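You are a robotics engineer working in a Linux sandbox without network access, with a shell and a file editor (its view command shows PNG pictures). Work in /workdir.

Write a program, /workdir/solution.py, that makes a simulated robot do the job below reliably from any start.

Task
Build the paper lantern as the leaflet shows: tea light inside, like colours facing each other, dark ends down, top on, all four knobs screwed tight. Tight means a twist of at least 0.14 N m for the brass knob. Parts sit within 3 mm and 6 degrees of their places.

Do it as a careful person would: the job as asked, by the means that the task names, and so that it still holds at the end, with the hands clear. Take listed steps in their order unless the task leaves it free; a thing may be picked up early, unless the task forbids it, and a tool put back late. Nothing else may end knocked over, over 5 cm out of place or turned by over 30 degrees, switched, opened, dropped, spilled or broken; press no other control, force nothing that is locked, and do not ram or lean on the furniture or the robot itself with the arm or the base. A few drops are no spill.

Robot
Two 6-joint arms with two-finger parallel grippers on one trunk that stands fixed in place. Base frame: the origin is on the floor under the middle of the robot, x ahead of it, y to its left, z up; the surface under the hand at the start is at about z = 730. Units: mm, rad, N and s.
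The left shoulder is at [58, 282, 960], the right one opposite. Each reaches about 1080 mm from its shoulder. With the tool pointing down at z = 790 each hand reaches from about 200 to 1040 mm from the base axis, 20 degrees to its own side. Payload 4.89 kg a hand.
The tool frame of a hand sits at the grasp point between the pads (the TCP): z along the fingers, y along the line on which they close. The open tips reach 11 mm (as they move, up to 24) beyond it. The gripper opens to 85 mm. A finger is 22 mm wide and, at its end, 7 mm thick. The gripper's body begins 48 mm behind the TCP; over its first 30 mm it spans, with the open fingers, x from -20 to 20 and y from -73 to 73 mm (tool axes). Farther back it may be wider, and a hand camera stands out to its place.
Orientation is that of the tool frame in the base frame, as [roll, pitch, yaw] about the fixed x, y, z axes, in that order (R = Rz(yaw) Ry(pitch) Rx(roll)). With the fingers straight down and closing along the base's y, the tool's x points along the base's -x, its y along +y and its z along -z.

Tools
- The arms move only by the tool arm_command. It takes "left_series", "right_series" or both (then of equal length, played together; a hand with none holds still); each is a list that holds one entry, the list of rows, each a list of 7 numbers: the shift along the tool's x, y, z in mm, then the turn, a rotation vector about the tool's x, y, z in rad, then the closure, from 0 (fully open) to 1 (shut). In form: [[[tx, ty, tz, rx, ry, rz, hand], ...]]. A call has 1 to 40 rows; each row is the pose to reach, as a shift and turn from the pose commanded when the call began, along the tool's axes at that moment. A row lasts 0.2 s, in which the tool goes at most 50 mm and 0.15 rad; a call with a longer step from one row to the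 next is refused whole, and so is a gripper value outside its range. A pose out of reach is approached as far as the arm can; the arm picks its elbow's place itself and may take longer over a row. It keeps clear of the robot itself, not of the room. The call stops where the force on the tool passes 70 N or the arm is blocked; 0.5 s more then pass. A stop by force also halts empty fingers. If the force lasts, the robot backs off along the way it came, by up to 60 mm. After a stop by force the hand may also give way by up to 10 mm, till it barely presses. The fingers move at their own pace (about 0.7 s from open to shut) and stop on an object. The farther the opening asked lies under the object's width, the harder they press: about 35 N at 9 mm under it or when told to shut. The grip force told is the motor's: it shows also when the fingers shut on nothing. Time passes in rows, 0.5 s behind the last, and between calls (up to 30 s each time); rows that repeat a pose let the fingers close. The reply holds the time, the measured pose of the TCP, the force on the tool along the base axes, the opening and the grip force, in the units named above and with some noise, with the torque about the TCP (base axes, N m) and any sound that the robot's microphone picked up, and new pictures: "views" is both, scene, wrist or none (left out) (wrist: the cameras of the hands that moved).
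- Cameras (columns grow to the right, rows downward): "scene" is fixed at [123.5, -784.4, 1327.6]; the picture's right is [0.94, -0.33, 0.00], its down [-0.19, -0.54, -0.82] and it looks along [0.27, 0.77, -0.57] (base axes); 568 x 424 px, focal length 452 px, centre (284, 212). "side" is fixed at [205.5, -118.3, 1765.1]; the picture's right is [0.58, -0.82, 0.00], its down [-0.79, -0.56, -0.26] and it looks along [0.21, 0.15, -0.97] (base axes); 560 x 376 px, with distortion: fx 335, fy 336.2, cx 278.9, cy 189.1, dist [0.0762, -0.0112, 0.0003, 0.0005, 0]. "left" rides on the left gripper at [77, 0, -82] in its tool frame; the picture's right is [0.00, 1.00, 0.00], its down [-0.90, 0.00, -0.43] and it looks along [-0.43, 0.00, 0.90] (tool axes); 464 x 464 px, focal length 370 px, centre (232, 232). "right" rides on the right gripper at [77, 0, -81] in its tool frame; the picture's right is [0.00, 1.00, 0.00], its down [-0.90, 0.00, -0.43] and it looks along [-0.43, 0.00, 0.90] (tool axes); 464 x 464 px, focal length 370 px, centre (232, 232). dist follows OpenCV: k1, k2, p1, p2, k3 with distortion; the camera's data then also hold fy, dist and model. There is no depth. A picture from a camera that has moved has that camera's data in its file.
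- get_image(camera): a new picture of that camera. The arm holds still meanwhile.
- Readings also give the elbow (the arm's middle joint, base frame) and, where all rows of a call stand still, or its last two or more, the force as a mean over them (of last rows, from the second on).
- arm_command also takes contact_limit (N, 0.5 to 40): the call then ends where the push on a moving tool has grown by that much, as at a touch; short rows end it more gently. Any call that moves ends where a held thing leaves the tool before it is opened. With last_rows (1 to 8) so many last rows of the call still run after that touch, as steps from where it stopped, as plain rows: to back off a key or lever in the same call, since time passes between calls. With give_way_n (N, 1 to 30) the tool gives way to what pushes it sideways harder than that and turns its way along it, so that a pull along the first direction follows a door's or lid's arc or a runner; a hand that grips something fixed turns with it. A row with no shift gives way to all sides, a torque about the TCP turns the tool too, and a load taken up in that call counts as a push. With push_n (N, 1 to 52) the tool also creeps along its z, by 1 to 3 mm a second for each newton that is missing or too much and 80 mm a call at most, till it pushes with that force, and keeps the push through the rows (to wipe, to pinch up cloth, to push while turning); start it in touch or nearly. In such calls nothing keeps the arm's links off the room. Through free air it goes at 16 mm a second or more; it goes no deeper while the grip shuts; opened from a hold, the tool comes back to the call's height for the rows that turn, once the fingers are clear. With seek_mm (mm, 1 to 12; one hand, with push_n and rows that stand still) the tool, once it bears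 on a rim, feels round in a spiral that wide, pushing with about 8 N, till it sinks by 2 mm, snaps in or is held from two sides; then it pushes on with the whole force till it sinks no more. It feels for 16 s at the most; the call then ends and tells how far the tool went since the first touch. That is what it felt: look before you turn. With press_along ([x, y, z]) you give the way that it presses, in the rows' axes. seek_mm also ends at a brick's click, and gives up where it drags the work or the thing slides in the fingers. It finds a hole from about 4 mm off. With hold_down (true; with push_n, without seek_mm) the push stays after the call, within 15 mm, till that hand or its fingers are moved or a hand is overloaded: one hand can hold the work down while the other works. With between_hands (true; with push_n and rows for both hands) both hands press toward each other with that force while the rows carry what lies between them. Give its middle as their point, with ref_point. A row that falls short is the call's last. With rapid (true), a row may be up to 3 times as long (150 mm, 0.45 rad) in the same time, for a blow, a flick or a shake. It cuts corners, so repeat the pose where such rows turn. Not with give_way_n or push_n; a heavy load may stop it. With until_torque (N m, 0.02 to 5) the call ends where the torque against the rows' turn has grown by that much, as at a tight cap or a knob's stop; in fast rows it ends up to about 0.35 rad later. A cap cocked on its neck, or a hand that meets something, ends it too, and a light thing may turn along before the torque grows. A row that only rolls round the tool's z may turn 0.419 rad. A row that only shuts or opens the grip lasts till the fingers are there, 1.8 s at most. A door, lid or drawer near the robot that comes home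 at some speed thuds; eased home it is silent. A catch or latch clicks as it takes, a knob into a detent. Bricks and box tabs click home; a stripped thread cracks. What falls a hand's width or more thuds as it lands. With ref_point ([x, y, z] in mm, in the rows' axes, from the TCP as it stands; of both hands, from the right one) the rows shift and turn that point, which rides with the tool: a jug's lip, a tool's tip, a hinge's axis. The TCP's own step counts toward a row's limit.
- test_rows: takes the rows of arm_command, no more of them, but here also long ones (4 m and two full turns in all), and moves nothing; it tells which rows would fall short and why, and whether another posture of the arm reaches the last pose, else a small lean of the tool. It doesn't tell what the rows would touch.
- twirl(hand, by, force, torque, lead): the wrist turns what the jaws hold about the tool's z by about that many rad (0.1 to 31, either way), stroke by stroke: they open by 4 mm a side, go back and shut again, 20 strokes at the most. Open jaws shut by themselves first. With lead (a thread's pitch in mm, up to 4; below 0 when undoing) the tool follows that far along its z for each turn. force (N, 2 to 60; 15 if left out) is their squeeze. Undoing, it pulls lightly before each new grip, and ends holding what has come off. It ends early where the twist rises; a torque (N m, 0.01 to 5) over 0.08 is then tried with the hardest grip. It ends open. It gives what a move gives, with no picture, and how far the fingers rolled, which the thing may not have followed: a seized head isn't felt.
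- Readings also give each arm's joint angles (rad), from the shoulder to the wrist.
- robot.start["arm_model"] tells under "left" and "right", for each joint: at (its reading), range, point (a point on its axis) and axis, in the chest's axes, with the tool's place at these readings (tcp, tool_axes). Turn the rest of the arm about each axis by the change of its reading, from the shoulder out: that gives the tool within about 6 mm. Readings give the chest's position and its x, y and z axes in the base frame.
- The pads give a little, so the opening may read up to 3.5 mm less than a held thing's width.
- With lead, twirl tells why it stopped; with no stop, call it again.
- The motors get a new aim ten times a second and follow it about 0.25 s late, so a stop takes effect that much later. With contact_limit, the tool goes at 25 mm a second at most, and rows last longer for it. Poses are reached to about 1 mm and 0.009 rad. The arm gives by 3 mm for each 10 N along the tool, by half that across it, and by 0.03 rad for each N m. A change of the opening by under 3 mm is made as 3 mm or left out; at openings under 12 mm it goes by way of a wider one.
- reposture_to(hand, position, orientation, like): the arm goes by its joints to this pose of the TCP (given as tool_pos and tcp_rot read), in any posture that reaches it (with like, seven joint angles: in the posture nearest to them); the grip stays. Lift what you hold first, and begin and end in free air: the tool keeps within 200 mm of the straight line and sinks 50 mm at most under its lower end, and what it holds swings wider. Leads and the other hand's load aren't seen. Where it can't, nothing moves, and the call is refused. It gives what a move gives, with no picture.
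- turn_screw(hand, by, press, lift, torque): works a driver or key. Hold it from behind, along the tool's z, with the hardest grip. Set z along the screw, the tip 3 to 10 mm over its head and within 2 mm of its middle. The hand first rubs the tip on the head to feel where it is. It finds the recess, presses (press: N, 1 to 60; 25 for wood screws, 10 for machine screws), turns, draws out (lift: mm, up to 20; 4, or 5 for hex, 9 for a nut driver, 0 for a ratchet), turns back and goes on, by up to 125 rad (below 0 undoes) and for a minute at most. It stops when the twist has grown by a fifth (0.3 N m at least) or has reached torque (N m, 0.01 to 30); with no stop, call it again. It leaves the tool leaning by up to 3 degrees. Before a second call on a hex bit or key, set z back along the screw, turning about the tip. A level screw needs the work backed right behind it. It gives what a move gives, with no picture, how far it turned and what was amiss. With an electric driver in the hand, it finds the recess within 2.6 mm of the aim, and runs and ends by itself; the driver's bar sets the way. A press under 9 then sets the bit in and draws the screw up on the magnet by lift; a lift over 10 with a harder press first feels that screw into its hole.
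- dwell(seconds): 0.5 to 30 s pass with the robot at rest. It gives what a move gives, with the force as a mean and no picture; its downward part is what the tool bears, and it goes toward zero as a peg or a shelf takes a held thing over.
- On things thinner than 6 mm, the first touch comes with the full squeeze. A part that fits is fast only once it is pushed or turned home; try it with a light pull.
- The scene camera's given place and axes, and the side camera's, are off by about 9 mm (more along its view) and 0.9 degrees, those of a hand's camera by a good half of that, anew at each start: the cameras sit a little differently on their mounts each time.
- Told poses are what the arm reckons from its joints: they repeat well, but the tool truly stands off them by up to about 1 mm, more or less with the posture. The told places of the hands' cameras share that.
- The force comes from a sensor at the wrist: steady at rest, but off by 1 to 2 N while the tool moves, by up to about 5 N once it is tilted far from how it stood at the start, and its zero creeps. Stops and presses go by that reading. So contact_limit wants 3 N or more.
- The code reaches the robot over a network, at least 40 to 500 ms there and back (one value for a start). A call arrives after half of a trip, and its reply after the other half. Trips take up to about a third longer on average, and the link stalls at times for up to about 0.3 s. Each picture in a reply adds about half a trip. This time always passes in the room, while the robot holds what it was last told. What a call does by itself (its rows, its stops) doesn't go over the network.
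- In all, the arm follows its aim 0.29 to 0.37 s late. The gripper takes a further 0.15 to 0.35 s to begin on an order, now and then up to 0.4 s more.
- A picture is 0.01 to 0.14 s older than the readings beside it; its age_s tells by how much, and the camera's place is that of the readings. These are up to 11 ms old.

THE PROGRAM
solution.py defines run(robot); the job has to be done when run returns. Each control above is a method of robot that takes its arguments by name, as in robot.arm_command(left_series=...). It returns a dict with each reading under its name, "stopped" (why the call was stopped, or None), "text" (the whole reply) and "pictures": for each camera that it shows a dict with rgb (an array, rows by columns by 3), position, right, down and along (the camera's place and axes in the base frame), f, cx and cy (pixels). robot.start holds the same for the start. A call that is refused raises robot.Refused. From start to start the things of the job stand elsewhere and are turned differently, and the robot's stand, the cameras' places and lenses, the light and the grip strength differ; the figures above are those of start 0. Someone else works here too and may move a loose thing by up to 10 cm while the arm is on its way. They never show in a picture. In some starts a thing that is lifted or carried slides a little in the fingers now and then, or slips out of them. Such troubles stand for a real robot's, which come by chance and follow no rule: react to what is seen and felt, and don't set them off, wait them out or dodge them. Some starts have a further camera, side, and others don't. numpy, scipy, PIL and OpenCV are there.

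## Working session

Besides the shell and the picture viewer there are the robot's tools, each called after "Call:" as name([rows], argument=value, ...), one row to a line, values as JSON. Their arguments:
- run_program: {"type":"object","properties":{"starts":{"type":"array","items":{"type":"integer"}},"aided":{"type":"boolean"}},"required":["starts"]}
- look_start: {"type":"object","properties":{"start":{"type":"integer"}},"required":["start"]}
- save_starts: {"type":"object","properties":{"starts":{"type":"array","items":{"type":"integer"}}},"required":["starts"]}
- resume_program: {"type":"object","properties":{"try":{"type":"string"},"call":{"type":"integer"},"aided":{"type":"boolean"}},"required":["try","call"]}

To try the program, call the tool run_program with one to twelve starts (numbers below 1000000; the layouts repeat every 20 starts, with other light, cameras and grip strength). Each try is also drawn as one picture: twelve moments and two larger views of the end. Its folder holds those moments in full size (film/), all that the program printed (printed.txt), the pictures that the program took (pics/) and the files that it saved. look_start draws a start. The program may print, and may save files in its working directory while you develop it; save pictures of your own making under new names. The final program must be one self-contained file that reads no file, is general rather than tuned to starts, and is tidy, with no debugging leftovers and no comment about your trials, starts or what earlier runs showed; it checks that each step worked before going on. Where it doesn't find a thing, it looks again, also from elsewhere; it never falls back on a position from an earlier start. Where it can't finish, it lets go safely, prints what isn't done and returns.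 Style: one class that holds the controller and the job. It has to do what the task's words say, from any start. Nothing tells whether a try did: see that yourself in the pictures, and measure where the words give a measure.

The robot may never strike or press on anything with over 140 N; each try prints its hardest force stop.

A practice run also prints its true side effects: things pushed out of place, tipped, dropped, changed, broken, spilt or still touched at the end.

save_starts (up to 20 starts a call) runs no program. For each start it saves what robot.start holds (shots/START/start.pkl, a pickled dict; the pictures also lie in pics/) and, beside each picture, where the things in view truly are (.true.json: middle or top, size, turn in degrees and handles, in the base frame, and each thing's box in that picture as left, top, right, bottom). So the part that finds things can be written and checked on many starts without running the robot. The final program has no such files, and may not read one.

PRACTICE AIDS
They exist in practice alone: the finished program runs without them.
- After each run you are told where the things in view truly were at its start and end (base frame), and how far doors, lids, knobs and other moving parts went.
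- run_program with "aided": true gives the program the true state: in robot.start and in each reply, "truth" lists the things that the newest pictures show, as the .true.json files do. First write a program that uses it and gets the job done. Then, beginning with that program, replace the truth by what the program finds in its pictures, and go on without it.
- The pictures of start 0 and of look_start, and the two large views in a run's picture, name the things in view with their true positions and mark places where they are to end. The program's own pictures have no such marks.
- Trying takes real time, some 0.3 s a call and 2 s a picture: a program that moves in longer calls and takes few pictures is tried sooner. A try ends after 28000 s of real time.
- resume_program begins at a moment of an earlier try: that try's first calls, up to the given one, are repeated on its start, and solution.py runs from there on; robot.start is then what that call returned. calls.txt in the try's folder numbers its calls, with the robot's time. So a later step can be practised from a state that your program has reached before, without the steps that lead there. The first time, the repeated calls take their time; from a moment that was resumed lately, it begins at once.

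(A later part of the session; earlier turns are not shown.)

```bash
cd /workdir && cat src/a_head.py src/b_geom.py src/c_parts.py
```

```text
"""Builds the paper lantern: tea light, posts, panels, top and knobs, in the leaflet's order.

Units are mm, rad and N. Poses are 4x4 matrices. Parts are found by fitting their edges in the
pictures of the hand cameras, whose mounts are calibrated at the start of each run.
"""
from contextlib import suppress
from itertools import product
from types import SimpleNamespace

import cv2
import numpy as np
from scipy import fft
from scipy.optimize import least_squares
from scipy.spatial.transform import Rotation


class Record(SimpleNamespace):
    """Named values; two records are equal only if they are the same one."""
    __eq__, __ne__, __hash__ = object.__eq__, object.__ne__, object.__hash__


# ---------------------------------------------------------------------------------------- poses

def pose(position=(0, 0, 0), turn=(0, 0, 0)):
    """Pose from a position and a rotation vector."""
    result = np.eye(4)
    result[:3, :3] = cv2.Rodrigues(np.array(turn, float))[0]
    result[:3, 3] = position
    return result


def shift(x=0.0, y=0.0, z=0.0):
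    return pose((x, y, z))


def spin(x=0.0, y=0.0, z=0.0):
    return pose(turn=(x, y, z))


def upright(x, y, z, yaw=0.0):
    return pose((x, y, z), (0, 0, yaw))


def at_height(frame, z):
    return shift(z=z - frame[2, 3]) @ frame


def inverse(frame):
    result = np.eye(4)
    result[:3, :3] = frame[:3, :3].T
    result[:3, 3] = -frame[:3, :3].T @ frame[:3, 3]
    return result


def apply(frame, points):
    return np.asarray(points, float) @ frame[:3, :3].T + frame[:3, 3]


def turn_of(frame):
    return Rotation.from_matrix(frame[:3, :3]).as_rotvec()


def yaw_of(frame):
    return np.arctan2(frame[1, 0], frame[0, 0])


def wrap(angle, period=2 * np.pi):
    return (angle + period / 2) % period - period / 2


def length(vector):
    return np.linalg.norm(vector, axis=-1)


def unit(vector):
    return vector / (length(vector)[..., None] + 1e-12)


# --------------------------------------------------------------------------------- edge models

def path(corners, step=3.0, trim=1.0):
    """Points along a polyline, as rows of position and direction."""
    corners = np.array(corners, float)
    rows = []
    for a, b in zip(corners[:-1], corners[1:]):
        span = length(b - a)
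        count = max(1, round((span - 2 * trim) / step))
        along = trim + (np.arange(count) + 0.5) * (span - 2 * trim) / count
        way = (b - a) / span
        rows.append(np.hstack([a + along[:, None] * way, np.tile(way, (count, 1))]))
    return np.vstack(rows)


def rectangle(half_x, half_y, z, at=(0, 0), **spacing):
    signs = [(1, 1), (-1, 1), (-1, -1), (1, -1), (1, 1)]
    return path([(at[0] + i * half_x, at[1] + j * half_y, z) for i, j in signs], **spacing)


def circle(radius, z, at=(0, 0), count=16):
    angle = np.arange(count) * 2 * np.pi / count
    cos, sin = np.cos(angle), np.sin(angle)
    return np.column_stack([at[0] + radius * cos, at[1] + radius * sin, z + 0 * cos, -sin, cos, 0 * cos])


def lathe(profile, at=(0, 0)):
    """Surface points of a convex turned shape, from its (radius, height) profile."""
    return np.vstack([circle(radius, z, at, 36)[:, :3] for radius, z in profile])


def block(half_x, half_y, low, high, at=(0, 0)):
    return np.array([[at[0] - half_x, at[1] - half_y, low], [at[0] + half_x, at[1] + half_y, high]], float)


def model(edges=(), hulls=(), blocks=(), marks=None, period=np.pi / 2, **handling):
    """A shape: its sharp edges, convex pieces seen by their outline, blocks that fill it, the level
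    edges by which it is searched for, and the turn after which it looks the same (0 if round)."""
    edges = np.vstack([np.zeros((0, 6)), *edges])
    return Record(edges=edges, hulls=list(hulls), solids=[(np.eye(4), np.array(blocks))], period=period,
                  marks=edges if marks is None else np.vstack(marks), **handling)


def solids_of(part, frame):
    return [(frame @ place, blocks) for place, blocks in part.solids]


def assembly(pieces, period=np.pi / 2):
    """One shape from several, each given with its pose in the whole."""
    def carried(lines, place):
        return np.hstack([apply(place, lines[:, :3]), lines[:, 3:] @ place[:3, :3].T])

    whole = model([carried(part.edges, place) for part, place in pieces],
                  [apply(place, hull) for part, place in pieces for hull in part.hulls],
                  marks=[carried(part.marks, place) for part, place in pieces], period=period)
    whole.solids = [solid for part, place in pieces for solid in solids_of(part, place)]
    return whole


def skin(solids, step):
    """Points all over the solids, about step apart."""
    points = []
    for frame, blocks in solids:
        for low, high in blocks:
            ranges = [np.linspace(a, b, int(np.ceil((b - a) / step)) + 1) for a, b in zip(low, high)]
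            grid = np.stack(np.meshgrid(*ranges), -1).reshape(-1, 3)
            points.append(apply(frame, grid[np.any((grid == low) | (grid == high), axis=1)]))
    return np.vstack(points)


def gap(frame, blocks, points):
    """The least distance from the points to the blocks."""
    local = apply(inverse(frame), points)[:, None]
    return length(np.maximum(np.maximum(blocks[:, 0] - local, local - blocks[:, 1]), 0)).min(initial=np.inf)


# --------------------------------------------------------------------------------------- parts
# A part's frame has its origin in the middle of its foot and z up. A part that is handled also has:
# width (between the fingers, along its y), waist (the height at which the fingers aim), grip (the
# TCP's height when it is taken from above), height, and peek (where it is held, from its seat and
# with y outward, so that the camera sees both it and the seat).

TABLE_HEIGHT = 730.0
CORNERS = [(50, 50), (50, -50), (-50, 50), (-50, -50)]
BASE_HEIGHT, SOCKET_FLOOR, ROD_HEIGHT = 22.0, 17.0, 144.5
POST_HEIGHT, PANEL_HEIGHT, PLATE_HEIGHT, HANDLE_HEIGHT = 110.0, 104.0, 8.0, 46.0
LIGHT_HEIGHT, KNOB_HEIGHT, BOARD_HEIGHT, RACK_HEIGHT = 17.0, 21.5, 8.0, 36.0
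WALL_HEIGHT = SOCKET_FLOOR + POST_HEIGHT
RACK_SLOTS = [shift(0, y, BOARD_HEIGHT) for y in (-67.5, -22.5, 22.5, 67.5)]
THREAD_PITCH = 0.8


def base_model():
    face = [rectangle(68, 68, BASE_HEIGHT, trim=3), circle(20, BASE_HEIGHT, count=32),
            *(rectangle(9.8, 9.8, BASE_HEIGHT, at, step=4, trim=1.5) for at in CORNERS)]
    rod = [(2.3, BASE_HEIGHT), (2.3, ROD_HEIGHT - 15), (2.5, ROD_HEIGHT - 1.3), (1.2, ROD_HEIGHT)]
    blocks = [block(68, 68, 0, SOCKET_FLOOR), *(block(1.5, 1.5, SOCKET_FLOOR, ROD_HEIGHT - 1, at) for at in CORNERS)]
    return model(face, [lathe(rod, at) for at in CORNERS], blocks, name="base")


def light_model():
    return model([circle(19, LIGHT_HEIGHT, count=48)], blocks=[block(13, 13, 0, LIGHT_HEIGHT), block(3, 3, 0, 35)],
                 period=0, name="tea light", width=38.0, grip=30.0, waist=11.0, height=LIGHT_HEIGHT, peek=(0, 0, 170))


def post_model():
    quarter = [(8.8, 1.75), (8.8, 8.8), (1.75, 8.8), (1.75, 4.9), (-1.75, 4.9)]
    ring = np.vstack([apply(spin(z=k * np.pi / 2), [(x, y, 0) for x, y in quarter]) for k in range(4)])
    ring = np.vstack([ring, ring[:1]])
    head = [path(ring + (0, 0, POST_HEIGHT), 1.5, 0.7), circle(3.25, POST_HEIGHT)]
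    sides = [path([(x, y, 0), (x, y, POST_HEIGHT)], 6, 2) for x, y, _ in ring[:-1] if max(abs(x), abs(y)) > 8]
    blocks = [block(4.9, 4.9, 0, POST_HEIGHT),
              *(block(3.52, 3.52, 0, POST_HEIGHT, 0.1055 * np.array(at)) for at in CORNERS)]
    return model([*head, *sides, path(ring, 1.5, 0.7)], blocks=blocks, marks=head,
                 name="post", width=17.6, grip=100.0, waist=90.0, height=POST_HEIGHT, peek=(0, 0, 160))


def panel_model():
    head = [path([(-44, y, PANEL_HEIGHT), (44, y, PANEL_HEIGHT)], 2.5) for y in (-1.15, 1.15)]
    rest = [path([(-44, y, PANEL_HEIGHT), (-44, y, 0), (44, y, 0), (44, y, PANEL_HEIGHT)], 4) for y in (-1.15, 1.15)]
    ends = [path([(x, -1, z), (x, 1, z)], 0.3, 0.4) for x in (-44, 44) for z in (0, PANEL_HEIGHT)]
    return model([*head, *rest, *ends], blocks=[block(44, 1.15, 0, PANEL_HEIGHT)], marks=head, period=np.pi,
                 name="panel", width=2.3, grip=94.0, waist=85.0, height=PANEL_HEIGHT, peek=(0, 27, 145))


def top_model():
    face = [rectangle(68, 68, PLATE_HEIGHT, trim=3), rectangle(36, 36, PLATE_HEIGHT, trim=3),
            *(circle(3.05, PLATE_HEIGHT, at) for at in CORNERS)]
    ring = circle(1, 0, count=24)[:, :2]
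    bar = [(x, y, HANDLE_HEIGHT - 7 + z) for x in (-49, 49) for y, z in 4.6 * np.sign(ring.round(6)) + 2.4 * ring]
    blocks = [block(51, 6, HANDLE_HEIGHT - 13, HANDLE_HEIGHT - 1),
              *(block(7, 7, PLATE_HEIGHT, HANDLE_HEIGHT - 13, (x, 0)) for x in (-43, 43)),
              *(block(16, 68, 0, PLATE_HEIGHT, (x, 0)) for x in (-52, 52)),
              *(block(68, 16, 0, PLATE_HEIGHT, (0, y)) for y in (-52, 52))]
    return model(face, [np.array(bar)], blocks, [*face, rectangle(51, 7, HANDLE_HEIGHT - 4, trim=3)], np.pi,
                 name="top", width=14.0, grip=44.0, waist=38.0, height=HANDLE_HEIGHT, peek=(30, 0, 40))


def knob_model():
    collar, body = lathe([(7, 0), (7, 3.2)]), lathe([(7.6, 3), (10.6, 6), (10.6, 15.5), (6.9, KNOB_HEIGHT)])
    return model([circle(6.8, KNOB_HEIGHT, count=20), circle(6.8, 0, count=20)], [collar, body],
                 [block(7.2, 7.2, 4, 17), block(4.8, 4.8, 0, KNOB_HEIGHT)], period=0,
                 name="knob", width=21.0, grip=28.0, waist=11.0, height=KNOB_HEIGHT, peek=(25, 0, 44))


def holder_model():
    pegs = [block(2, 2, 0, top, (x, y)) for x in (-75, -25, 25, 75) for y, top in ((62, 38), (-65, 14))]
    return model([rectangle(99.6, 94.8, BOARD_HEIGHT, trim=3)], blocks=[block(99.6, 94.8, 0, BOARD_HEIGHT), *pegs],
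                 period=np.pi, name="post holder", height=BOARD_HEIGHT)


def rack_model():
    faces = [rectangle(64.8, 95, BOARD_HEIGHT, trim=3), rectangle(55, 85, RACK_HEIGHT, trim=3)]
    return model(faces, blocks=[block(64.8, 95, 0, BOARD_HEIGHT), block(55, 85, 0, RACK_HEIGHT)],
                 period=np.pi, name="panel rack")


BASE, LIGHT, POST, PANEL, TOP = base_model(), light_model(), post_model(), panel_model(), top_model()
KNOB, HOLDER, RACK = knob_model(), holder_model(), rack_model()
FULL_RACK = assembly([(RACK, shift()), *((PANEL, slot) for slot in RACK_SLOTS)], np.pi)


def loose(part, frame, colour=None):
    return Record(part=part, frame=frame, colour=colour)


def middle_of(part, frame):
    return apply(frame, (0, 0, part.height / 2))


def head_of(part):
    """The part as far as it shows from above."""
    return Record(**{**vars(part), "edges": part.marks})


def turned_over(part, frame):
    return frame @ shift(z=part.height) @ spin(y=np.pi)


def stands(frame):
    return frame[2, 2] > 0.99


def leaflet():
    """The steps in their order: which hand brings which part to which seat in the base's frame."""
    def step(hand, part, seat, colour=None):
        return Record(hand=hand, part=part, seat=seat, colour=colour, begun=False)

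    sides = [(-1, "orange"), (0, "pink"), (1, "orange"), (2, "pink")]
    return [step("right", LIGHT, shift(z=SOCKET_FLOOR)),
            *(step("right", POST, shift(*at, SOCKET_FLOOR)) for at in CORNERS),
            *(step("left", PANEL, spin(z=k * np.pi / 2) @ shift(0, 50, BASE_HEIGHT), colour) for k, colour in sides),
            step("left", TOP, upright(0, 0, WALL_HEIGHT, np.pi / 2)),
            *(step("right", KNOB, shift(*at, WALL_HEIGHT + PLATE_HEIGHT)) for at in CORNERS)]


# ------------------------------------------------------------------------------------ the hand

HANDS = ("left", "right")
FULL_OPENING = 85.0
FINGER_HALF_WIDTH = 11.0
CAMERA_PLACE = np.array([77.0, 0.0, -82.0])
CAMERA_LEAN = 0.445
STAND = np.array([block(3, 560, 720, 800, (160, 0))])


def hand_down(x, y, z, yaw=0.0, lean=0.0):
    """A tool pose with the fingers down. At yaw 0 the camera is on the robot's side; a positive
    lean tips the wrist away from the camera's side."""
    return upright(x, y, z, yaw) @ spin(y=np.pi + lean)


def hand_yaw(tool):
    return np.arctan2(-tool[0, 1], tool[1, 1])


def halfway(first, second):
    """The tool pose between two others that turns the wrist the way that it can."""
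    tilts = [turn_of(inverse(hand_down(0, 0, 0, hand_yaw(tool))) @ tool) for tool in (first, second)]
    level = hand_down(*(first[:3, 3] + second[:3, 3]) / 2, (hand_yaw(first) + hand_yaw(second)) / 2)
    return level @ pose(turn=np.mean(tilts, axis=0))


def viewpoint(target, distance, yaw=0.0, lean=CAMERA_LEAN):
    """The tool pose from which the camera has target in the middle of its picture, this far away."""
    along = np.array([-np.sin(CAMERA_LEAN), 0, np.cos(CAMERA_LEAN)])
    return hand_down(*target, yaw, lean) @ shift(*-(CAMERA_PLACE + distance * along))


def tip_depth(opening):
    """How far the finger tips reach beyond the TCP."""
    return np.sqrt(57.0 ** 2 - (opening / 2 - 6.3) ** 2) - 33.0


def finger_blocks(opening):
    tip = tip_depth(opening)
    return np.array([block(half_x, half_y, low, high, (0, side * (opening / 2 + half_y - 0.5)))
                     for side in (-1, 1)
                     for half_x, half_y, low, high in ((12, 4.5, tip - 39, tip + 1), (10, 8, tip - 39, tip - 5),
                                                       (19, 16, -90, tip - 37))])


def hand_blocks(opening):
    """Fingers, body, camera with its bracket, and wrist."""
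    return np.array([*finger_blocks(opening), block(20, 65, -105, -48), block(48, 40, -200, -85, (-9, 0)),
                     block(50, 15, -115, -72, (52, 0)), block(70, 70, -330, -200)])


def bite_room(tool, width, depth):
    """How far the finger tips may reach past a point that lies depth above a floor."""
    slant = np.abs(tool[2, :3])
    return (depth - 1.5 - FINGER_HALF_WIDTH * slant[0] - (width / 2 + 16) * slant[1]) / slant[2]


def setback(part, bite):
    """The shift from a part's waist to the TCP, so that the finger tips reach at most bite past the waist."""
    return shift(z=-max(part.grip - part.waist, tip_depth(part.width) - bite))


def clearance(tool, opening, points):
    """The least distance, up to 15 mm, from the hand to the points."""
    local = apply(inverse(tool), points)
    near = np.all((local > (-85, -90, -345)) & (local < (117, 90, 40)), axis=1)
    return min(gap(shift(), hand_blocks(opening), local[near]), 15.0)
```

```bash
cd /workdir && cat src/d_vision.py src/e_things.py
```

```text
# -------------------------------------------------------------------------------------- vision

# Brightness and two colour differences; colour counts more, since shadows hardly change it.
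OPPONENT = np.array([[0.3, 0.5, 0.2], [1.2, -1.2, 0.0], [0.45, 0.45, -0.9]], np.float32)


def camera_pose(picture):
    frame = shift(*picture["position"])
    axes = np.column_stack([picture["right"], picture["down"], picture["along"]])
    frame[:3, :3] = Rotation.from_matrix(axes).as_matrix()
    return frame


def make_shot(picture, tool, opening, mount):
    """A hand camera's picture with its pose and the blocks of the fingers in front of it."""
    rgb = np.asarray(picture["rgb"], np.float32)
    return Record(rgb=rgb, image=cv2.GaussianBlur(rgb @ OPPONENT.T, (0, 0), 0.6), tool=tool, camera=tool @ mount,
                  f=picture["f"], centre=np.array([picture["cx"], picture["cy"]]) - 0.5,
                  screens=[(tool, finger_blocks(opening))])


def project(shot, points):
    local = apply(inverse(shot.camera), points)
    return shot.centre + shot.f * local[..., :2] / np.maximum(local[..., 2:], 1.0)


def on_plane(shot, pixels, z):
    """Where the rays through these pixels meet the level plane at height z."""
    flat = (np.asarray(pixels, float) - shot.centre) / shot.f
    rays = np.concatenate([flat, np.ones_like(flat[..., :1])], -1) @ shot.camera[:3, :3].T
    eye = shot.camera[:3, 3]
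    return eye + rays * (z - eye[2]) / np.minimum(rays[..., 2:], -1e-3)


def sample(image, pixels):
    grid = np.asarray(pixels, np.float32)
    flat = grid.reshape(-1, grid.shape[-2], 2)
    values = cv2.remap(image, flat, None, cv2.INTER_LINEAR, borderMode=cv2.BORDER_REPLICATE)
    return values.reshape(grid.shape[:-1] + image.shape[2:])


def hidden(eye, points, screens):
    """Which points have a block between them and the eye."""
    result = np.zeros(len(points), bool)
    for frame, blocks in screens:
        into = inverse(frame)
        start = apply(into, eye)
        rays = apply(into, points) - start
        reach = 1 - 0.3 / length(rays)
        rays[np.abs(rays) < 1e-9] = 1e-9
        a, b = (blocks[:, :1] + 0.1 - start) / rays, (blocks[:, 1:] - 0.1 - start) / rays
        enter, leave = np.minimum(a, b).max(2), np.maximum(a, b).min(2)
        result |= np.any((enter < leave) & (enter < reach) & (leave > 0), axis=0)
    return result


def visible(shot, points, screens=(), border=4):
    """Which points lie in the picture with no block between them and the camera."""
    pixels = project(shot, points)
    size = np.array(shot.rgb.shape[1::-1])
    seen = np.all((pixels > border) & (pixels < size - 1 - border), axis=1)
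    seen &= apply(inverse(shot.camera), points)[:, 2] > 20
    return seen & ~hidden(shot.camera[:3, 3], points, [*shot.screens, *screens])


def outline(shot, frame, hull, step=4.0):
    """Points, about step pixels apart, on the outline of a convex shape, in the shape's frame."""
    pixels = project(shot, apply(frame, hull)).astype(np.float32)
    order = cv2.convexHull(pixels, returnPoints=False).ravel()
    order = np.append(order, order[0])
    run = np.concatenate([[0], np.cumsum(length(np.diff(pixels[order], axis=0)))])
    places = np.linspace(0, run[-1], int(np.clip(run[-1] / step, 16, 120)), endpoint=False)
    side = np.clip(np.searchsorted(run, places, "right") - 1, 0, len(order) - 2)
    part = (places - run[side]) / np.maximum(run[side + 1] - run[side], 1e-6)
    a, b = hull[order[side]], hull[order[side + 1]]
    return np.hstack([a + part[:, None] * (b - a), unit(b - a)])


def edges_in_view(shot, part, frame, screens=()):
    """The part's sharp edges and the outline of its convex pieces, where nothing hides them."""
    rims = [outline(shot, frame, hull) for hull in part.hulls]
    shapes = [project(shot, apply(frame, rim[:, :3])).astype(np.float32) for rim in rims]
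    for k, (rim, shape) in enumerate(zip(rims, shapes)):
        others = shapes[:k] + shapes[k + 1:]
        rims[k] = rim[[all(cv2.pointPolygonTest(other, pixel, False) < 0 for other in others)
                       for pixel in shape.tolist()]]
    edges = np.vstack([part.edges, *rims])
    return edges[visible(shot, apply(frame, edges[:, :3]), [*solids_of(part, frame), *screens])]


def match_edges(shot, part, frame, reach, screens=()):
    """For each model edge point in view, the picture edge that lies within reach pixels of it."""
    edges = edges_in_view(shot, part, frame, screens)
    points = apply(frame, edges[:, :3])
    pixels = project(shot, points)
    along = unit(project(shot, points + 0.2 * edges[:, 3:] @ frame[:3, :3].T) - pixels)
    across = along[:, ::-1] * (1, -1)
    if not len(edges):
        return Record(points=points, pixels=pixels, across=across, weight=np.zeros(0), offset=np.zeros(0))
    steps = np.arange(-np.ceil(reach) - 1.5, np.ceil(reach) + 1.6, 0.5)
    line = pixels[:, None] + steps[None, :, None] * across[:, None]
    profile = sum(sample(shot.image, line + k * along[:, None]) for k in (-1.2, 0, 1.2)) / 3
    slope = length(profile[:, 2:] - profile[:, :-2]) / (profile[:, :, 0].mean(1, keepdims=True) + 25)
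    left, middle, right = slope[:, :-2], slope[:, 1:-1], slope[:, 2:]
    places = steps[2:-2] + 0.25 * (right - left) / np.maximum(2 * middle - left - right, 1e-6)
    strength = np.where((middle >= left) & (middle > right), middle, 0)
    best = np.argmax(np.sqrt(strength) * np.exp(-np.minimum(places / reach, 9) ** 2), axis=1)
    rows = np.arange(len(edges))
    weight = np.clip((strength[rows, best] - 0.02) / 0.04, 0, 1)
    offset = np.where(weight > 0, places[rows, best], 0)
    return Record(points=edges[:, :3], pixels=pixels + offset[:, None] * across, across=across,
                  weight=weight, offset=offset)


def misfit(shot, frame, match):
    return np.sum((project(shot, apply(frame, match.points)) - match.pixels) * match.across, axis=1)


def adjust(scene, spread, reach=6.0):
    """Fits parameters to the pictures' edges, by reweighted least squares from coarse to fine.

    scene(values) lists (shot, part, frame, screens); spread is each value's expected size.
    Gives the values, the share of the model's edges that were met, their number and the covariance.
    """
    spread = np.asarray(spread, float)
    values = np.zeros(len(spread))
    normal = np.eye(len(spread))
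    reaches = [r for r in (12.0, 8.0, 5.5, 3.5) if r <= reach * 1.1] + [2.5, 1.8, 1.5]
    for now in reaches:
        matches = [match_edges(*view[:3], now, view[3]) for view in scene(values * spread)]
        weight = np.concatenate([match.weight for match in matches])

        def errors(at):
            return np.concatenate([misfit(view[0], view[2], match)
                                   for view, match in zip(scene(at * spread), matches)])

        error = errors(values)
        slopes = np.column_stack([(errors(values + 1e-3 * way) - error) / 1e-3 for way in np.eye(len(spread))])
        step = np.zeros(len(spread))
        for width in (now, now / 2, now / 3, now / 4):
            trust = weight / (1 + ((error + slopes @ step) / width) ** 2) ** 2
            normal = slopes.T @ (slopes * trust[:, None]) + np.eye(len(spread))
            step = -np.linalg.solve(normal, slopes.T @ (trust * error) + values)
        values += step
    met = np.sum(weight * (np.abs(errors(values)) < 0.9))
    return Record(values=values * spread, support=met / max(len(weight), 1), count=met,
                  sigma=np.sqrt(np.diag(np.linalg.inv(normal))) * spread)


def fit(shots, part, frame, spread, reach=6.0, screens=(), pivot=0.0):
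    """Refines a part's pose. spread says how far it may be off along its own axes, and about them
    at the height pivot."""
    spread = np.asarray(spread, float)
    free = np.flatnonzero(spread)

    def moved(values):
        change = np.zeros(6)
        change[free] = values
        return frame @ shift(z=pivot) @ pose(change[:3], change[3:]) @ shift(z=-pivot)

    result = adjust(lambda values: [(shot, part, moved(values), screens) for shot in shots], spread[free], reach)
    result.frame = moved(result.values)
    return result


def level_grid(middle, half, cell, z):
    """Points of a square level grid, as rows (y) by columns (x) by 3."""
    steps = np.arange(-round(half / cell), round(half / cell) + 1) * cell
    x, y = np.meshgrid(middle[0] + steps, middle[1] + steps)
    return np.stack([x, y, np.full_like(x, z)], -1)


def edge_field(shot, grid):
    """Edge strength (0 to 1) and doubled direction, as complex numbers, of the picture laid on a grid."""
    pixels = project(shot, grid)
    image = cv2.GaussianBlur(sample(shot.image, pixels), (0, 0), 0.6)
    scale = 8 * (cv2.blur(image[..., 0], (7, 7)) + 25)[..., None]
    slope = cv2.Sobel(image, cv2.CV_32F, 1, 0) / scale + 1j * cv2.Sobel(image, cv2.CV_32F, 0, 1) / scale
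    field = (slope ** 2).sum(-1)
    field /= np.abs(field) + 0.035 ** 2
    field *= np.all((pixels > 2) & (pixels < np.array(shot.rgb.shape[1::-1]) - 3), axis=-1)
    return field.astype(np.complex64)


def search(shot, part, z, middle, radius, yaw=0.0, swing=np.pi, count=4):
    """The likeliest level poses of a part at height z, within radius of middle and swing of yaw."""
    size = length(part.marks[:, :2]).max()
    cell = max(length(shot.camera[:3, 3] - (*middle[:2], z + part.marks[:, 2].max())) / shot.f, size / 70, 0.5)
    heights = np.round(part.marks[:, 2] / 2) * 2
    levels = np.unique(heights)
    grid = level_grid(middle, radius + size + 3 * cell, cell, z)
    shape = (fft.next_fast_len(len(grid)),) * 2
    spectra = [fft.fft2(edge_field(shot, grid + (0, 0, level)), shape) for level in levels]
    swing = min(swing, part.period / 2)
    turns = max(1, int(np.ceil(swing * size / cell)))
    best, best_yaw = np.full(grid.shape[:2], -1.0), np.zeros(grid.shape[:2])
    for angle in yaw + (2 * np.arange(turns) + 1 - turns) * swing / turns:
        turn = spin(z=angle)
        cells = np.round(apply(turn, part.marks[:, :3])[:, :2] / cell).astype(int)
        ways = apply(turn, part.marks[:, 3:])
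        normals = -(ways[:, 0] + 1j * ways[:, 1]) ** 2
        total = 0
        for level, spectrum in zip(levels, spectra):
            on = heights == level
            stamp = np.zeros(shape, np.complex64)
            np.add.at(stamp, (cells[on, 1], cells[on, 0]), normals[on])
            total = total + spectrum * fft.fft2(stamp).conj()
        score = fft.ifft2(total).real[:len(grid), :len(grid)] / len(cells)
        best_yaw[score > best] = angle
        best = np.maximum(best, score)
    best[length(grid[..., :2] - middle[:2]) > radius] = -1
    found = []
    while len(found) < count and best.max() > 0.12:
        at = np.unravel_index(best.argmax(), best.shape)
        found.append(Record(frame=upright(*grid[at], best_yaw[at]), score=best[at]))
        best[length(grid - grid[at]) < max(3 * cell, size / 12)] = -1
    return found


def find(shot, part, z, middle, radius, yaw=0.0, swing=np.pi, screens=(), count=4):
    """Searches for a part that stands level at height z and fits it; the best candidates first."""
    fits = [fit([shot], part, hit.frame, [3, 3, 0.3, 0, 0, 0.05 * (part.period > 0)], 3.5, screens)
            for hit in search(shot, part, z, middle, radius, yaw, swing, count)]
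    return sorted(fits, key=lambda result: -result.count)


def find_base(shot, middle, radius, yaw=0.0, swing=np.pi):
    """The base as a camera that isn't calibrated yet sees it: at another height, and tilted."""
    spread = [3, 3, 6, 0.015, 0.015, 0.05]
    fits = [fit([shot], BASE, hit.frame, spread, 5.5)
            for rise in (-12, 0, 12) for hit in search(shot, BASE, TABLE_HEIGHT + rise, middle, radius, yaw, swing, 2)]
    best = max(fits, key=lambda result: result.count, default=None)
    best = best and fit([shot], BASE, best.frame, spread, 3.5)
    return best.frame if best and best.support > 0.7 and best.count > 150 else None


def recast(shot, mount_fix):
    return Record(**{**vars(shot), "camera": shot.camera @ mount_fix})


def solve_mount(shots, frames):
    """The camera's true place on its mount, from the base's apparent poses in several shots.
    Gives the correction to the camera's pose, the base's pose and each shot's support."""
    relative = [inverse(shot.camera) @ frame for shot, frame in zip(shots, frames)]
    start = upright(*np.median([frame[:3, 3] for frame in frames], axis=0), yaw_of(frames[0]))

    def unpack(values):
        return pose(values[:3], values[3:6]), start @ upright(*values[6:])

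    def errors(values):
        fix, base = unpack(values)
        gaps = [inverse(base) @ shot.camera @ fix @ seen for shot, seen in zip(shots, relative)]
        return np.concatenate([*(np.append(gap[:3, 3], 150 * turn_of(gap)) for gap in gaps),
                               values[:3] / 20, values[3:6] * 20])

    rough = least_squares(errors, np.zeros(10), loss="soft_l1", f_scale=0.5).x

    def scene(values):
        fix, base = unpack(rough + values)
        return [(recast(shot, fix), BASE, base, ()) for shot in shots]

    fix, base = unpack(rough + adjust(scene, [3, 3, 3, 0.01, 0.01, 0.01, 3, 3, 3, 0.01], 3.5).values)
    return fix, base, [support(recast(shot, fix), BASE, base) for shot in shots]


def support(shot, part, frame, screens=()):
    """The share of a part's edges in view that the picture shows where they should be."""
    match = match_edges(shot, part, frame, 1.5, screens)
    return np.sum(match.weight * (np.abs(match.offset) < 1.0)) / max(len(match.weight), 1)



# ------------------------------------------------------------------------- recognising the parts

def brass_spots(shot, z):
    """Where, at height z, the picture shows patches of brass with the size and shape of a knob."""
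    rgb = cv2.GaussianBlur(shot.rgb, (0, 0), 0.8)
    grey = rgb[np.ptp(rgb, axis=2) < 0.25 * rgb.max(axis=2)]
    red, green, blue = np.moveaxis(rgb / unit(np.median(grey, axis=0)), 2, 0)
    light = red + green + blue + 20
    yellow = (np.minimum(red, green) - blue) / light
    rows, columns = np.indices(light.shape)
    _, _, stats, seeds = cv2.connectedComponentsWithStats((yellow > 0.16).astype(np.uint8))
    spots = []
    for seed, area in zip(seeds[1:], stats[1:, cv2.CC_STAT_AREA]):
        size = KNOB.width * shot.f / apply(inverse(shot.camera), on_plane(shot, seed, z))[2]
        if not 0.08 < area / size ** 2 < 1.6:
            continue
        away = np.hypot(columns - seed[0], rows - seed[1]) / size
        ring = (away > 0.9) & (away < 1.3)
        metal = (yellow > np.median(yellow[ring]) / 2 + 0.1) | (light > 1.45 * np.median(light[ring]))
        metal = cv2.morphologyEx((metal & (away < 1.1)).astype(np.uint8), cv2.MORPH_CLOSE, np.ones((3, 3)))
        contours = cv2.findContours(metal, cv2.RETR_EXTERNAL, cv2.CHAIN_APPROX_SIMPLE)[0]
        if contours:
            middle, sides, _ = cv2.minAreaRect(max(contours, key=lambda c: cv2.pointPolygonTest(c, seed, True)))
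            spot = on_plane(shot, middle, z)
            if min(sides) > 0.6 * size and max(sides) < 1.6 * size and all(length(spot - s) > 8 for s in spots):
                spots.append(spot)
    return spots


def crossing(shots, points):
    """The point that is nearest to the rays from each shot's camera through its point."""
    eyes = [shot.camera[:3, 3] for shot in shots]
    across = [np.eye(3) - np.outer(way, way) for way in unit(np.subtract(points, eyes))]
    pull = 1e-3 * np.eye(3)
    return np.linalg.solve(sum(across) + pull, sum(a @ eye for a, eye in zip(across, eyes)) + pull @ points[0])


def knob_likeness(shot, frame):
    """How well a picture shows a knob's flutes, and its bore, as they would be in this pose."""
    flutes = [(10.6, z, 0.0) for z in (7.5, 9.5, 12, 14)] + [(9.6, 17.1, 0.55), (8.5, 18.9, 0.55)]
    places = [frame @ spin(z=turn) @ shift(radius, 0, z) @ spin(y=-slope)
              for turn in np.arange(36) * np.pi / 18 for radius, z, slope in flutes]
    outward, _, ways, points = np.moveaxis(np.array(places)[:, :3], 2, 0)
    eye = shot.camera[:3, 3]
    facing = (np.sum(outward * unit(eye - points), axis=1) > 0.45) & visible(shot, points)
    if not facing.any():
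        return 0.0
    pixels = project(shot, points[facing])
    along = unit(project(shot, (points + 0.2 * ways)[facing]) - pixels)
    over, down = (np.sum((sample(shot.image, pixels + way) - sample(shot.image, pixels - way))[:, 0] ** 2)
                  for way in (along[:, ::-1] * (1, -1), along))
    likeness = (over - down) / (over + down + 20 * len(pixels))
    patch = level_grid((0, 0), 3, 1, 0).reshape(-1, 3)
    for end, sign in ((frame, 1), (turned_over(KNOB, frame), -1)):
        if end[:3, 2] @ unit(eye - end[:3, 3]) < -0.25:
            shades = sample(shot.image, project(shot, apply(end, patch)))[:, 0]
            likeness += sign * (0.6 - shades.min() / np.percentile(shades, 75))
    return likeness


def knob_pose(shots, middle):
    """The pose of the knob that several pictures show near middle: standing, upside down or lying."""
    spots = [min(brass_spots(shot, middle[2]), key=lambda spot: length(spot - middle), default=None) for shot in shots]
    seen = [(shot, spot) for shot, spot in zip(shots, spots) if spot is not None and length(spot - middle) < 20]
    if len(seen) > 1:
        middle = crossing(*zip(*seen))
    turns = [spin(), spin(y=np.pi), *(spin(z=k * np.pi / 24) @ spin(y=1.53) for k in range(48))]
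    frames = [shift(*middle) @ turn @ shift(z=-KNOB.waist) for turn in turns]
    return max(frames, key=lambda frame: sum(knob_likeness(shot, frame) for shot in shots))


def colour_at(shot, points, screens=()):
    """The median colour of those of the points that are in view."""
    seen = points[visible(shot, points, screens)]
    return np.median(sample(shot.rgb, project(shot, seen)), axis=0) if len(seen) else np.full(3, np.nan)


def panel_tint(shot, frame, screens):
    """How much greener than blue a panel's face is: more for orange than for pink."""
    side = 1.3 * np.sign(apply(inverse(frame), shot.camera[:3, 3])[1])
    face = [(x, side, z) for x in range(-36, 37, 6) for z in range(50, 99, 6)]
    red, green, blue = colour_at(shot, apply(frame, face), screens)
    return (green - blue) / red


def panel_corner(shot, frame):
    """The pixel at which the bright head of a held panel ends, on the camera's side."""
    places = np.arange(-60, -30, 0.1)
    line = project(shot, apply(frame, [[(x, y, PANEL_HEIGHT) for x in places] for y in (-0.4, 0, 0.4)]))
    light = cv2.GaussianBlur(sample(shot.image, line)[..., 0].mean(0)[None], (0, 0), 2)[0]
    return line[1, 5 + np.argmax(light[10:] - light[:-10])]


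def along_ray(shot, part, frame, rise):
    """The pose that is higher by rise, and in which the part's head stays in its place in the picture."""
    ray = apply(frame, (0, 0, part.height)) - shot.camera[:3, 3]
    return shift(*(ray * rise / ray[2])) @ frame


def settle(shots, part, frame, screens=()):
    """Fits a loose part that stands or lies about as in frame."""
    if part is KNOB and not stands(frame):
        return fit(shots, part, frame, [1, 1, 1, 0.03, 0.02, 0], 2.5, screens, part.waist)
    if not stands(frame):
        return fit(shots, part, frame, [2, 2, 2, 0.04, 0.04, 0.1 * (part.period > 0)], 5.5, screens, part.height / 2)
    if part.name == PANEL.name:
        rack = [(frame, np.array([block(55, 20, 0, RACK_HEIGHT - BOARD_HEIGHT)]))]
        return fit(shots, part, frame, [2, 2, 0.1, 0.02, 0, 0.03], 5.5, [*rack, *screens], part.height)
    return fit(shots, part, frame, [3, 3, 1, 0, 0, 0.05 * (part.period > 0)], 8, screens)


def examine(shots, part, frame, screens=()):
    """A loose part's pose from several pictures, given how it looked in the first one."""
    rises = (0, BOARD_HEIGHT, -BOARD_HEIGHT) if stands(frame) and part is not PANEL else (0,)
    fits = [settle(shots, part, along_ray(shots[0], part, frame, rise), screens) for rise in rises]
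    return max(fits, key=lambda result: result.support + 0.1 * (result is fits[0]))
```

```bash
cd /workdir && sed -n 1,360p src/f_ctl.py
```

```text
# -------------------------------------------------------------------------------------- the job

class Trouble(Exception):
    """Something didn't work out; it may be tried again."""


class LanternBuilder:
    """The controller of both arms, and the job. One hand works at a time; the other one is parked."""

    PARKED = {"left": hand_down(480, 450, 1080), "right": hand_down(480, -450, 1080)}
    OUTLOOKS = [(x, y) for x in (420, 620) for y in (0, -220, 220, -420, 420)]
    HOVER = 45.0
    SLIDE = 22.0
    MAX_YAW = 2.4
    TRIES = 8
    TIGHT = 0.2

    def __init__(self, robot):
        self.robot = robot
        self.reply = robot.start
        self.arms = {hand: Record(hand=hand, aim=self.tool(hand), closure=0.0, table=TABLE_HEIGHT,
                                  mount=inverse(self.tool(hand)) @ camera_pose(robot.start["pictures"][hand]))
                     for hand in HANDS}
        self.arm = self.arms["right"]
        self.held = None
        self.lost = None
        self.lantern = upright(500, 0, TABLE_HEIGHT)
        self.built = [(BASE, shift())]
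        self.things = []
        self.slot_colours = {}

    # ---------------------------------------------------------------------------------- moving

    def tool(self, hand=None):
        hand = hand or self.arm.hand
        frame = shift(*self.reply[hand + "_tool_pos"])
        frame[:3, :3] = Rotation.from_euler("xyz", self.reply[hand + "_tcp_rot"]).as_matrix()
        return frame

    def opening(self):
        return self.reply[self.arm.hand + "_grip_width"]

    def series(self, frames):
        changes = [inverse(self.arm.aim) @ frame for frame in frames]
        rows = [[*map(float, change[:3, 3]), *map(float, turn_of(change)), self.arm.closure] for change in changes]
        return {self.arm.hand + "_series": [rows]}

    def drive(self, *goals, step=45.0, rest=0, **options):
        """Moves the tool in straight lines through the goals. Tells whether it got to the last one."""
        frames = []
        for start, goal in zip([self.arm.aim, *goals], goals):
            change = inverse(start) @ goal
            count = int(np.ceil(max(length(change[:3, 3]) / step, length(turn_of(change)) / 0.14, 1)))
            frames += [start @ pose(change[:3, 3] * share, turn_of(change) * share)
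                       for share in np.arange(1, count + 1) / count]
        frames += frames[-1:] * rest
        for first in range(0, len(frames), 40):
            chunk = frames[first:first + 40]
            self.reply = self.robot.arm_command(**self.series(chunk), **options)
            stopped = self.reply["stopped"] or ""
            arrived = not stopped and "out of reach" not in self.reply["text"]
            # The commanded pose isn't told; in free air the measured one scatters around it.
            share = 1.0 if not arrived else 0.0 if options else 0.25
            miss = inverse(chunk[-1]) @ self.tool()
            self.arm.aim = chunk[-1] @ pose(share * miss[:3, 3], share * turn_of(miss))
            if self.held and ("left the tool" in stopped or self.opening() < self.held.part.width / 2):
                part, self.lost, self.held = self.held.part, self.tool()[:3, 3], None
                raise Trouble(f"the {part.name} slipped out of the fingers")
            if not arrived:
                return False
        return True

    def feel(self, goal, limit, step=1.0):
        """Moves gently and stops at a touch. Tells whether the way was free."""
        return self.drive(goal, step=step, contact_limit=limit)

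    def grip(self, opening):
        self.arm.closure = float(np.clip(1 - opening / FULL_OPENING, 0, 1))
        self.drive(self.arm.aim, rest=2)

    def load(self, tool):
        return solids_of(self.held.part, tool @ self.held.frame) if self.held else []

    def scenery(self, but=None):
        """The solids of the lantern and of the loose things."""
        things = [thing for thing in self.things if thing is not but]
        return [*self.lantern_solids(), *(solid for thing in things for solid in solids_of(thing.part, thing.frame))]

    def lantern_solids(self, frame=None):
        return solids_of(assembly(self.built), self.lantern if frame is None else frame)

    def crossing_height(self, start, goal):
        """The TCP height at which the hand and its load get across between two poses, however they turn."""
        hand = np.vstack([skin([(tool, hand_blocks(self.opening())), *self.load(tool)], 60) - tool[:3, 3]
                          for tool in (start, goal)])
        points = np.vstack([skin(self.scenery(), 30), (*start[:2, 3], self.arm.table + HANDLE_HEIGHT)])
        way, offsets = (goal - start)[:2, 3], points[:, :2] - start[:2, 3]
        away = length(offsets - np.outer(np.clip(offsets @ way / (way @ way + 1e-6), 0, 1), way))
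        below = away[:, None] < length(hand[:, :2]) + 30
        return np.max(points[:, 2:] - hand[:, 2], where=below, initial=0) + self.SLIDE

    def route(self, goal):
        """Up, across and down."""
        start = self.arm.aim
        height = max(self.crossing_height(start, goal), start[2, 3], goal[2, 3])
        up, over = at_height(start, height), at_height(goal, height)
        return [up, halfway(up, over), over, goal]

    def can_reach(self, goal):
        return "every row is in reach" in self.robot.test_rows(**self.series(self.route(goal)))["text"]

    def travel(self, goal):
        if not self.drive(*self.route(goal), rest=2):
            raise Trouble("the arm was stopped on its way")

    def park(self):
        self.travel(self.PARKED[self.arm.hand])

    def use(self, hand):
        if hand != self.arm.hand:
            self.park()
            self.arm = self.arms[hand]
            self.lantern = at_height(self.lantern, self.arm.table)

    # ---------------------------------------------------------------------------------- seeing

    def shoot(self):
        picture = self.robot.get_image(camera=self.arm.hand)["pictures"][self.arm.hand]
        return make_shot(picture, self.tool(), self.opening(), self.arm.mount)

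    def look(self, target, height, yaw=0.0, lean=CAMERA_LEAN):
        """A picture of target with the camera this high over the table, and with the lean nearest to
        the given one that the arm reaches."""
        for change in (0, -0.2, 0.2, -0.45, 0.4, -0.7):
            distance = (self.arm.table + height - target[2]) / np.cos(lean + change - CAMERA_LEAN)
            tool = viewpoint(target, distance, yaw, lean + change)
            if self.can_reach(tool):
                self.travel(tool)
                return self.shoot()
        raise Trouble("the camera doesn't reach the place")

    def look_around(self, target, distance, count, but=None):
        """Pictures of target from sides as different as there is room for, from about this far."""
        self.arm.closure = 0.0
        points, screens = self.obstacles(target), self.scenery(but)
        options = []
        for more in (1, 1.3, 1.7, 2.2):
            for lean in (0, 0.45, -0.3, 0.8):
                for yaw in np.arange(-3, 4) * 0.7:
                    tool = viewpoint(target, distance * more, yaw, lean)
                    eye = apply(tool, CAMERA_PLACE)
                    cost = more + 0.4 * abs(lean) + 0.03 * abs(yaw) + 2 * hidden(eye, target[None], screens)[0]
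                    options.append(Record(tool=tool, way=unit(eye - target), cost=cost))
        shots, ways = [], []
        while options and len(shots) < count:
            option = min(options, key=lambda o: o.cost - 1.5 * min([0.7, *(length(o.way - way) for way in ways)]))
            options.remove(option)
            if clearance(option.tool, FULL_OPENING, points) > 12 and self.can_reach(option.tool):
                self.travel(option.tool)
                shots.append(self.shoot())
                ways.append(option.way)
        if len(shots) < 2:
            raise Trouble("the camera doesn't reach the place")
        return shots

    def survey(self, near):
        """Pictures of the table from high up: above near first, then all over."""
        if not self.held:
            self.arm.closure = 0.0
        places = sorted(self.OUTLOOKS, key=lambda place: length(np.subtract(place, near[:2])))
        for x, y in [near[:2], *places]:
            if y * self.own_side() > -250:
                with suppress(Trouble):
                    yield self.look((x, y, self.arm.table), 465)

    def own_side(self):
        return 1 if self.arm.hand == "left" else -1

    def beside_lantern(self):
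        return self.lantern[:3, 3] + (0, 225 * self.own_side(), 0)

    def scan(self, shot, part, z, **options):
        """The fits of a level part anywhere in a picture, the best first."""
        middle = on_plane(shot, shot.centre, z)
        return find(shot, part, z, middle, 0.65 * length(middle - shot.camera[:3, 3]), **options)

    def calibrate(self):
        """Finds the base, and from several views of it the camera's true mount and the table's height."""
        for shot in self.survey(self.lantern[:3, 3]):
            rough = find_base(shot, on_plane(shot, shot.centre, TABLE_HEIGHT), 280)
            if rough is not None:
                break
        else:
            raise Trouble("the base wasn't found")
        self.lantern, shots, frames = at_height(rough, TABLE_HEIGHT), [], []
        for yaw, lean, y, height in ((0, CAMERA_LEAN, 0, 340), (1.5, 0, 0, 312), (0, 0, 70, 312),
                                     (0, -0.3, 0, 275), (0, 0, -70, 312), (-1.5, 0, 0, 312)):
            shots.append(self.look(self.lantern[:3, 3] + (0, y, 50), height, yaw, lean))
            frames.append(find_base(shots[-1], rough[:3, 3], 35, yaw_of(rough), 0.08))
            if frames[-1] is None:
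                raise Trouble("the base was lost from view")
        mount_fix, base, supports = solve_mount(shots, frames)
        if min(supports) < 0.65:
            raise Trouble("the views of the base disagree")
        self.arm.mount, self.arm.table, self.lantern = self.arm.mount @ mount_fix, base[2, 3], base

    def sight_lantern(self, shot):
        """Refines the lantern's pose. Tells whether it is about where it was."""
        screens = self.load(shot.tool)
        whole = fit([shot], assembly(self.built), self.lantern, [3, 3, 0, 0, 0, 0.03], 8, screens)
        if whole.support < 0.5:
            return False
        screens += self.lantern_solids(whole.frame)[1:]
        self.lantern = fit([shot], BASE, whole.frame, [0.5, 0.5, 0, 0, 0, 0.006], 2.5, screens).frame
        return True

    def find_lantern(self):
        for shot in self.survey(self.lantern[:3, 3]):
            fits = self.scan(shot, assembly(self.built), self.arm.table, yaw=yaw_of(self.lantern),
                             screens=self.load(shot.tool))
            if fits and fits[0].support > 0.55:
                self.lantern = upright(*fits[0].frame[:2, 3], self.arm.table, yaw_of(fits[0].frame))
                return
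        raise Trouble("the lantern wasn't found")

    def spot_rack(self, shot):
        """The rack's pose if the picture shows it."""
        before = self.known(RACK)
        fits = self.scan(shot, FULL_RACK, self.arm.table, yaw=yaw_of(before[0].frame) if before else -np.pi / 2)
        if not fits or fits[0].support < (0.35 if before else 0.6):
            return None
        self.things = [thing for thing in self.things if thing.part is not RACK] + [loose(RACK, fits[0].frame)]
        return fits[0].frame

    def read_rack(self):
        """Finds the rack and tells its panels' colours apart, in a view that shows their like faces."""
        rack = next((rack for rack in map(self.spot_rack, self.survey(self.beside_lantern())) if rack is not None), None)
        if rack is None:
            raise Trouble("the panel rack wasn't found")
        shot = self.look(rack[:3, 3] + (0, 0, 80), 340, wrap(yaw_of(rack) + np.pi / 2, np.pi), -0.05)
        rack = self.spot_rack(shot)
        if rack is None:
            raise Trouble("the panel rack was lost from view")
        tints = np.array([panel_tint(shot, rack @ slot, solids_of(FULL_RACK, rack)) for slot in RACK_SLOTS])
        if not np.diff(np.sort(tints))[1] > 0.03 or np.isnan(tints).any():
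            raise Trouble("the panels' colours aren't clear")
        self.slot_colours = dict(enumerate(np.where(tints > np.median(tints), "orange", "pink")))
        self.note(shot, PANEL)

    def spot(self, shot, part):
        """The loose parts of one kind that a picture shows standing, or any knobs."""
        table = self.arm.table
        if part is KNOB:
            frames = [shift(*middle) @ shift(z=-KNOB.waist) for middle in brass_spots(shot, table + KNOB.waist)]
        elif part is PANEL:
            rack = self.spot_rack(shot)
            panels = [] if rack is None else [loose(PANEL, rack @ RACK_SLOTS[slot], colour)
                                              for slot, colour in self.slot_colours.items()]
            return [panel for panel in panels if settle([shot], head_of(PANEL), panel.frame).support > 0.6]
        else:
            fits = self.scan(shot, part, table + BOARD_HEIGHT * (part in (LIGHT, POST)), count=4 + 12 * (part is POST))
            frames = [result.frame for result in fits if result.support > 0.6 and result.count > 0.4 * len(part.marks)]
        things = []
        for frame in frames:
            if part is not HOLDER:
                frame = along_ray(shot, part, frame, self.ground(frame[:3, 3]) - frame[2, 3])
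            if self.in_view(shot, part, frame) and all(length((frame - t.frame)[:3, 3]) > 15 for t in things):
                things.append(loose(part, frame))
        return things

    def ground(self, point):
        """The height of the table at a point, or of the holder's board."""
        on_board = any(gap(thing.frame, HOLDER.solids[0][1], [(*point[:2], self.arm.table)]) < 2
                       for thing in self.known(HOLDER))
        return self.arm.table + BOARD_HEIGHT * on_board

    def in_view(self, shot, part, frame):
        """Whether a place is in the picture, beside the lantern and not hidden by it."""
        tall = BASE_HEIGHT if len(self.built) < 3 else WALL_HEIGHT + 30
        return visible(shot, middle_of(part, frame)[None], [(self.lantern, np.array([block(68, 68, -5, tall)]))], 15)[0]

    def note(self, shot, part):
        """Brings the list of loose things up to date for one kind of part; gives those that were seen."""
        seen = self.spot(shot, part)
        self.things = seen + [thing for thing in self.things if thing.part is not part or not (
            self.in_view(shot, part, thing.frame) or any(length((thing.frame - s.frame)[:3, 3]) < 15 for s in seen))]
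        return seen

    def note_top(self):
        if not any(self.note(shot, TOP) for shot in self.survey(self.lantern[:3, 3] + (170, 0, 0))):
            raise Trouble("the top wasn't found")

    def take_stock(self):
        """Notes the holder and what stands on it and around it."""
        for shot in self.survey(self.beside_lantern()):
            for part in (HOLDER, LIGHT, POST, KNOB):
                self.note(shot, part)
            holders, posts = self.known(HOLDER), self.known(POST)
            if holders and posts:
                if apply(inverse(holders[0].frame), posts[0].frame[:3, 3])[1] < 0:
                    holders[0].frame = holders[0].frame @ spin(z=np.pi)
                return
        raise Trouble("the holder with the posts wasn't found")

    def known(self, part, colour=None):
        things = [thing for thing in self.things if thing.part is part and thing.colour == colour]
        return sorted(things, key=lambda thing: length((thing.frame - self.lantern)[:2, 3]))

    def locate(self, step):
        """A step's part and close pictures of it; it is sought all over if it isn't where it was."""
        survey = self.survey(self.arm.aim[:3, 3])
        for _ in range(20):
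            things = self.known(step.part, step.colour)
            if not things:
                shot = next(survey, None)
                if shot is None:
                    break
                self.note(shot, step.part)
                continue
            head = apply(things[0].frame, (0, 0, step.part.height))
            self.things.remove(things[0])
            try:
                shot = self.look(head, max(head[2] - self.arm.table + 255, 325))
            except Trouble:
                continue
            for thing in self.note(shot, step.part):
                if thing.colour == step.colour and length(thing.frame[:2, 3] - head[:2]) < 25:
                    return thing, [shot]
        raise Trouble(f"no {step.part.name} was found")

    def sight_load(self, shot):
        """Measures how the part sits in the fingers, and how far it has slid down in them."""
        part, frame = self.held.part, shot.tool @ self.held.frame
        if part is PANEL:
            frame = fit([shot], part, frame, [0, 0.3, 0, 0.002, 0, 0.002], 2.5, pivot=part.waist).frame
            eye = apply(inverse(frame), shot.camera[:3, 3])
            ray = apply(inverse(frame), on_plane(shot, panel_corner(shot, frame), frame[2, 3] + PANEL_HEIGHT)) - eye
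            slide = PANEL_HEIGHT - (eye + ray * (-44 - eye[0]) / ray[0])[2]
            frame = frame @ shift(z=-slide * (slide > 2))
        else:
            spread = [0.7, 0.4, 2, 0.005, 0.01 * (part is not LIGHT), 0.005 * (part.period > 0)]
            fits = [fit([shot], part, shift(z=-slide) @ frame, spread, 5.5, pivot=part.waist)
                    for slide in np.arange(0, part.height / 4 + 10, 2.5)]
            frame = max(fits, key=lambda result: result.support + 0.05 * (result is fits[0])).frame
        self.held.frame = inverse(shot.tool) @ frame

    # --------------------------------------------------------------------------------- picking

    def obstacles(self, place, but=None):
        """Points on all that the hand has to keep clear of near a place. The room beyond the parts isn't known."""
        far = max(self.lantern[0, 3] + 150, place[0]) + 45
        beyond = [(far + 0.35 * z, y, self.arm.table + z) for y in range(-600, 601, 20) for z in range(0, 280, 20)]
        points = np.vstack([skin([*self.scenery(but), (shift(), STAND)], 6), beyond])
        return points[(points[:, 2] > self.ground(place) + 3) & (length(points[:, :2] - place[:2]) < 350)]

    def grasps(self, thing):
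        """The ways to take a part, the cheapest first. A knob may also be taken anyhow, like a ball."""
        part, frames = thing.part, [(thing.frame, False)]
```

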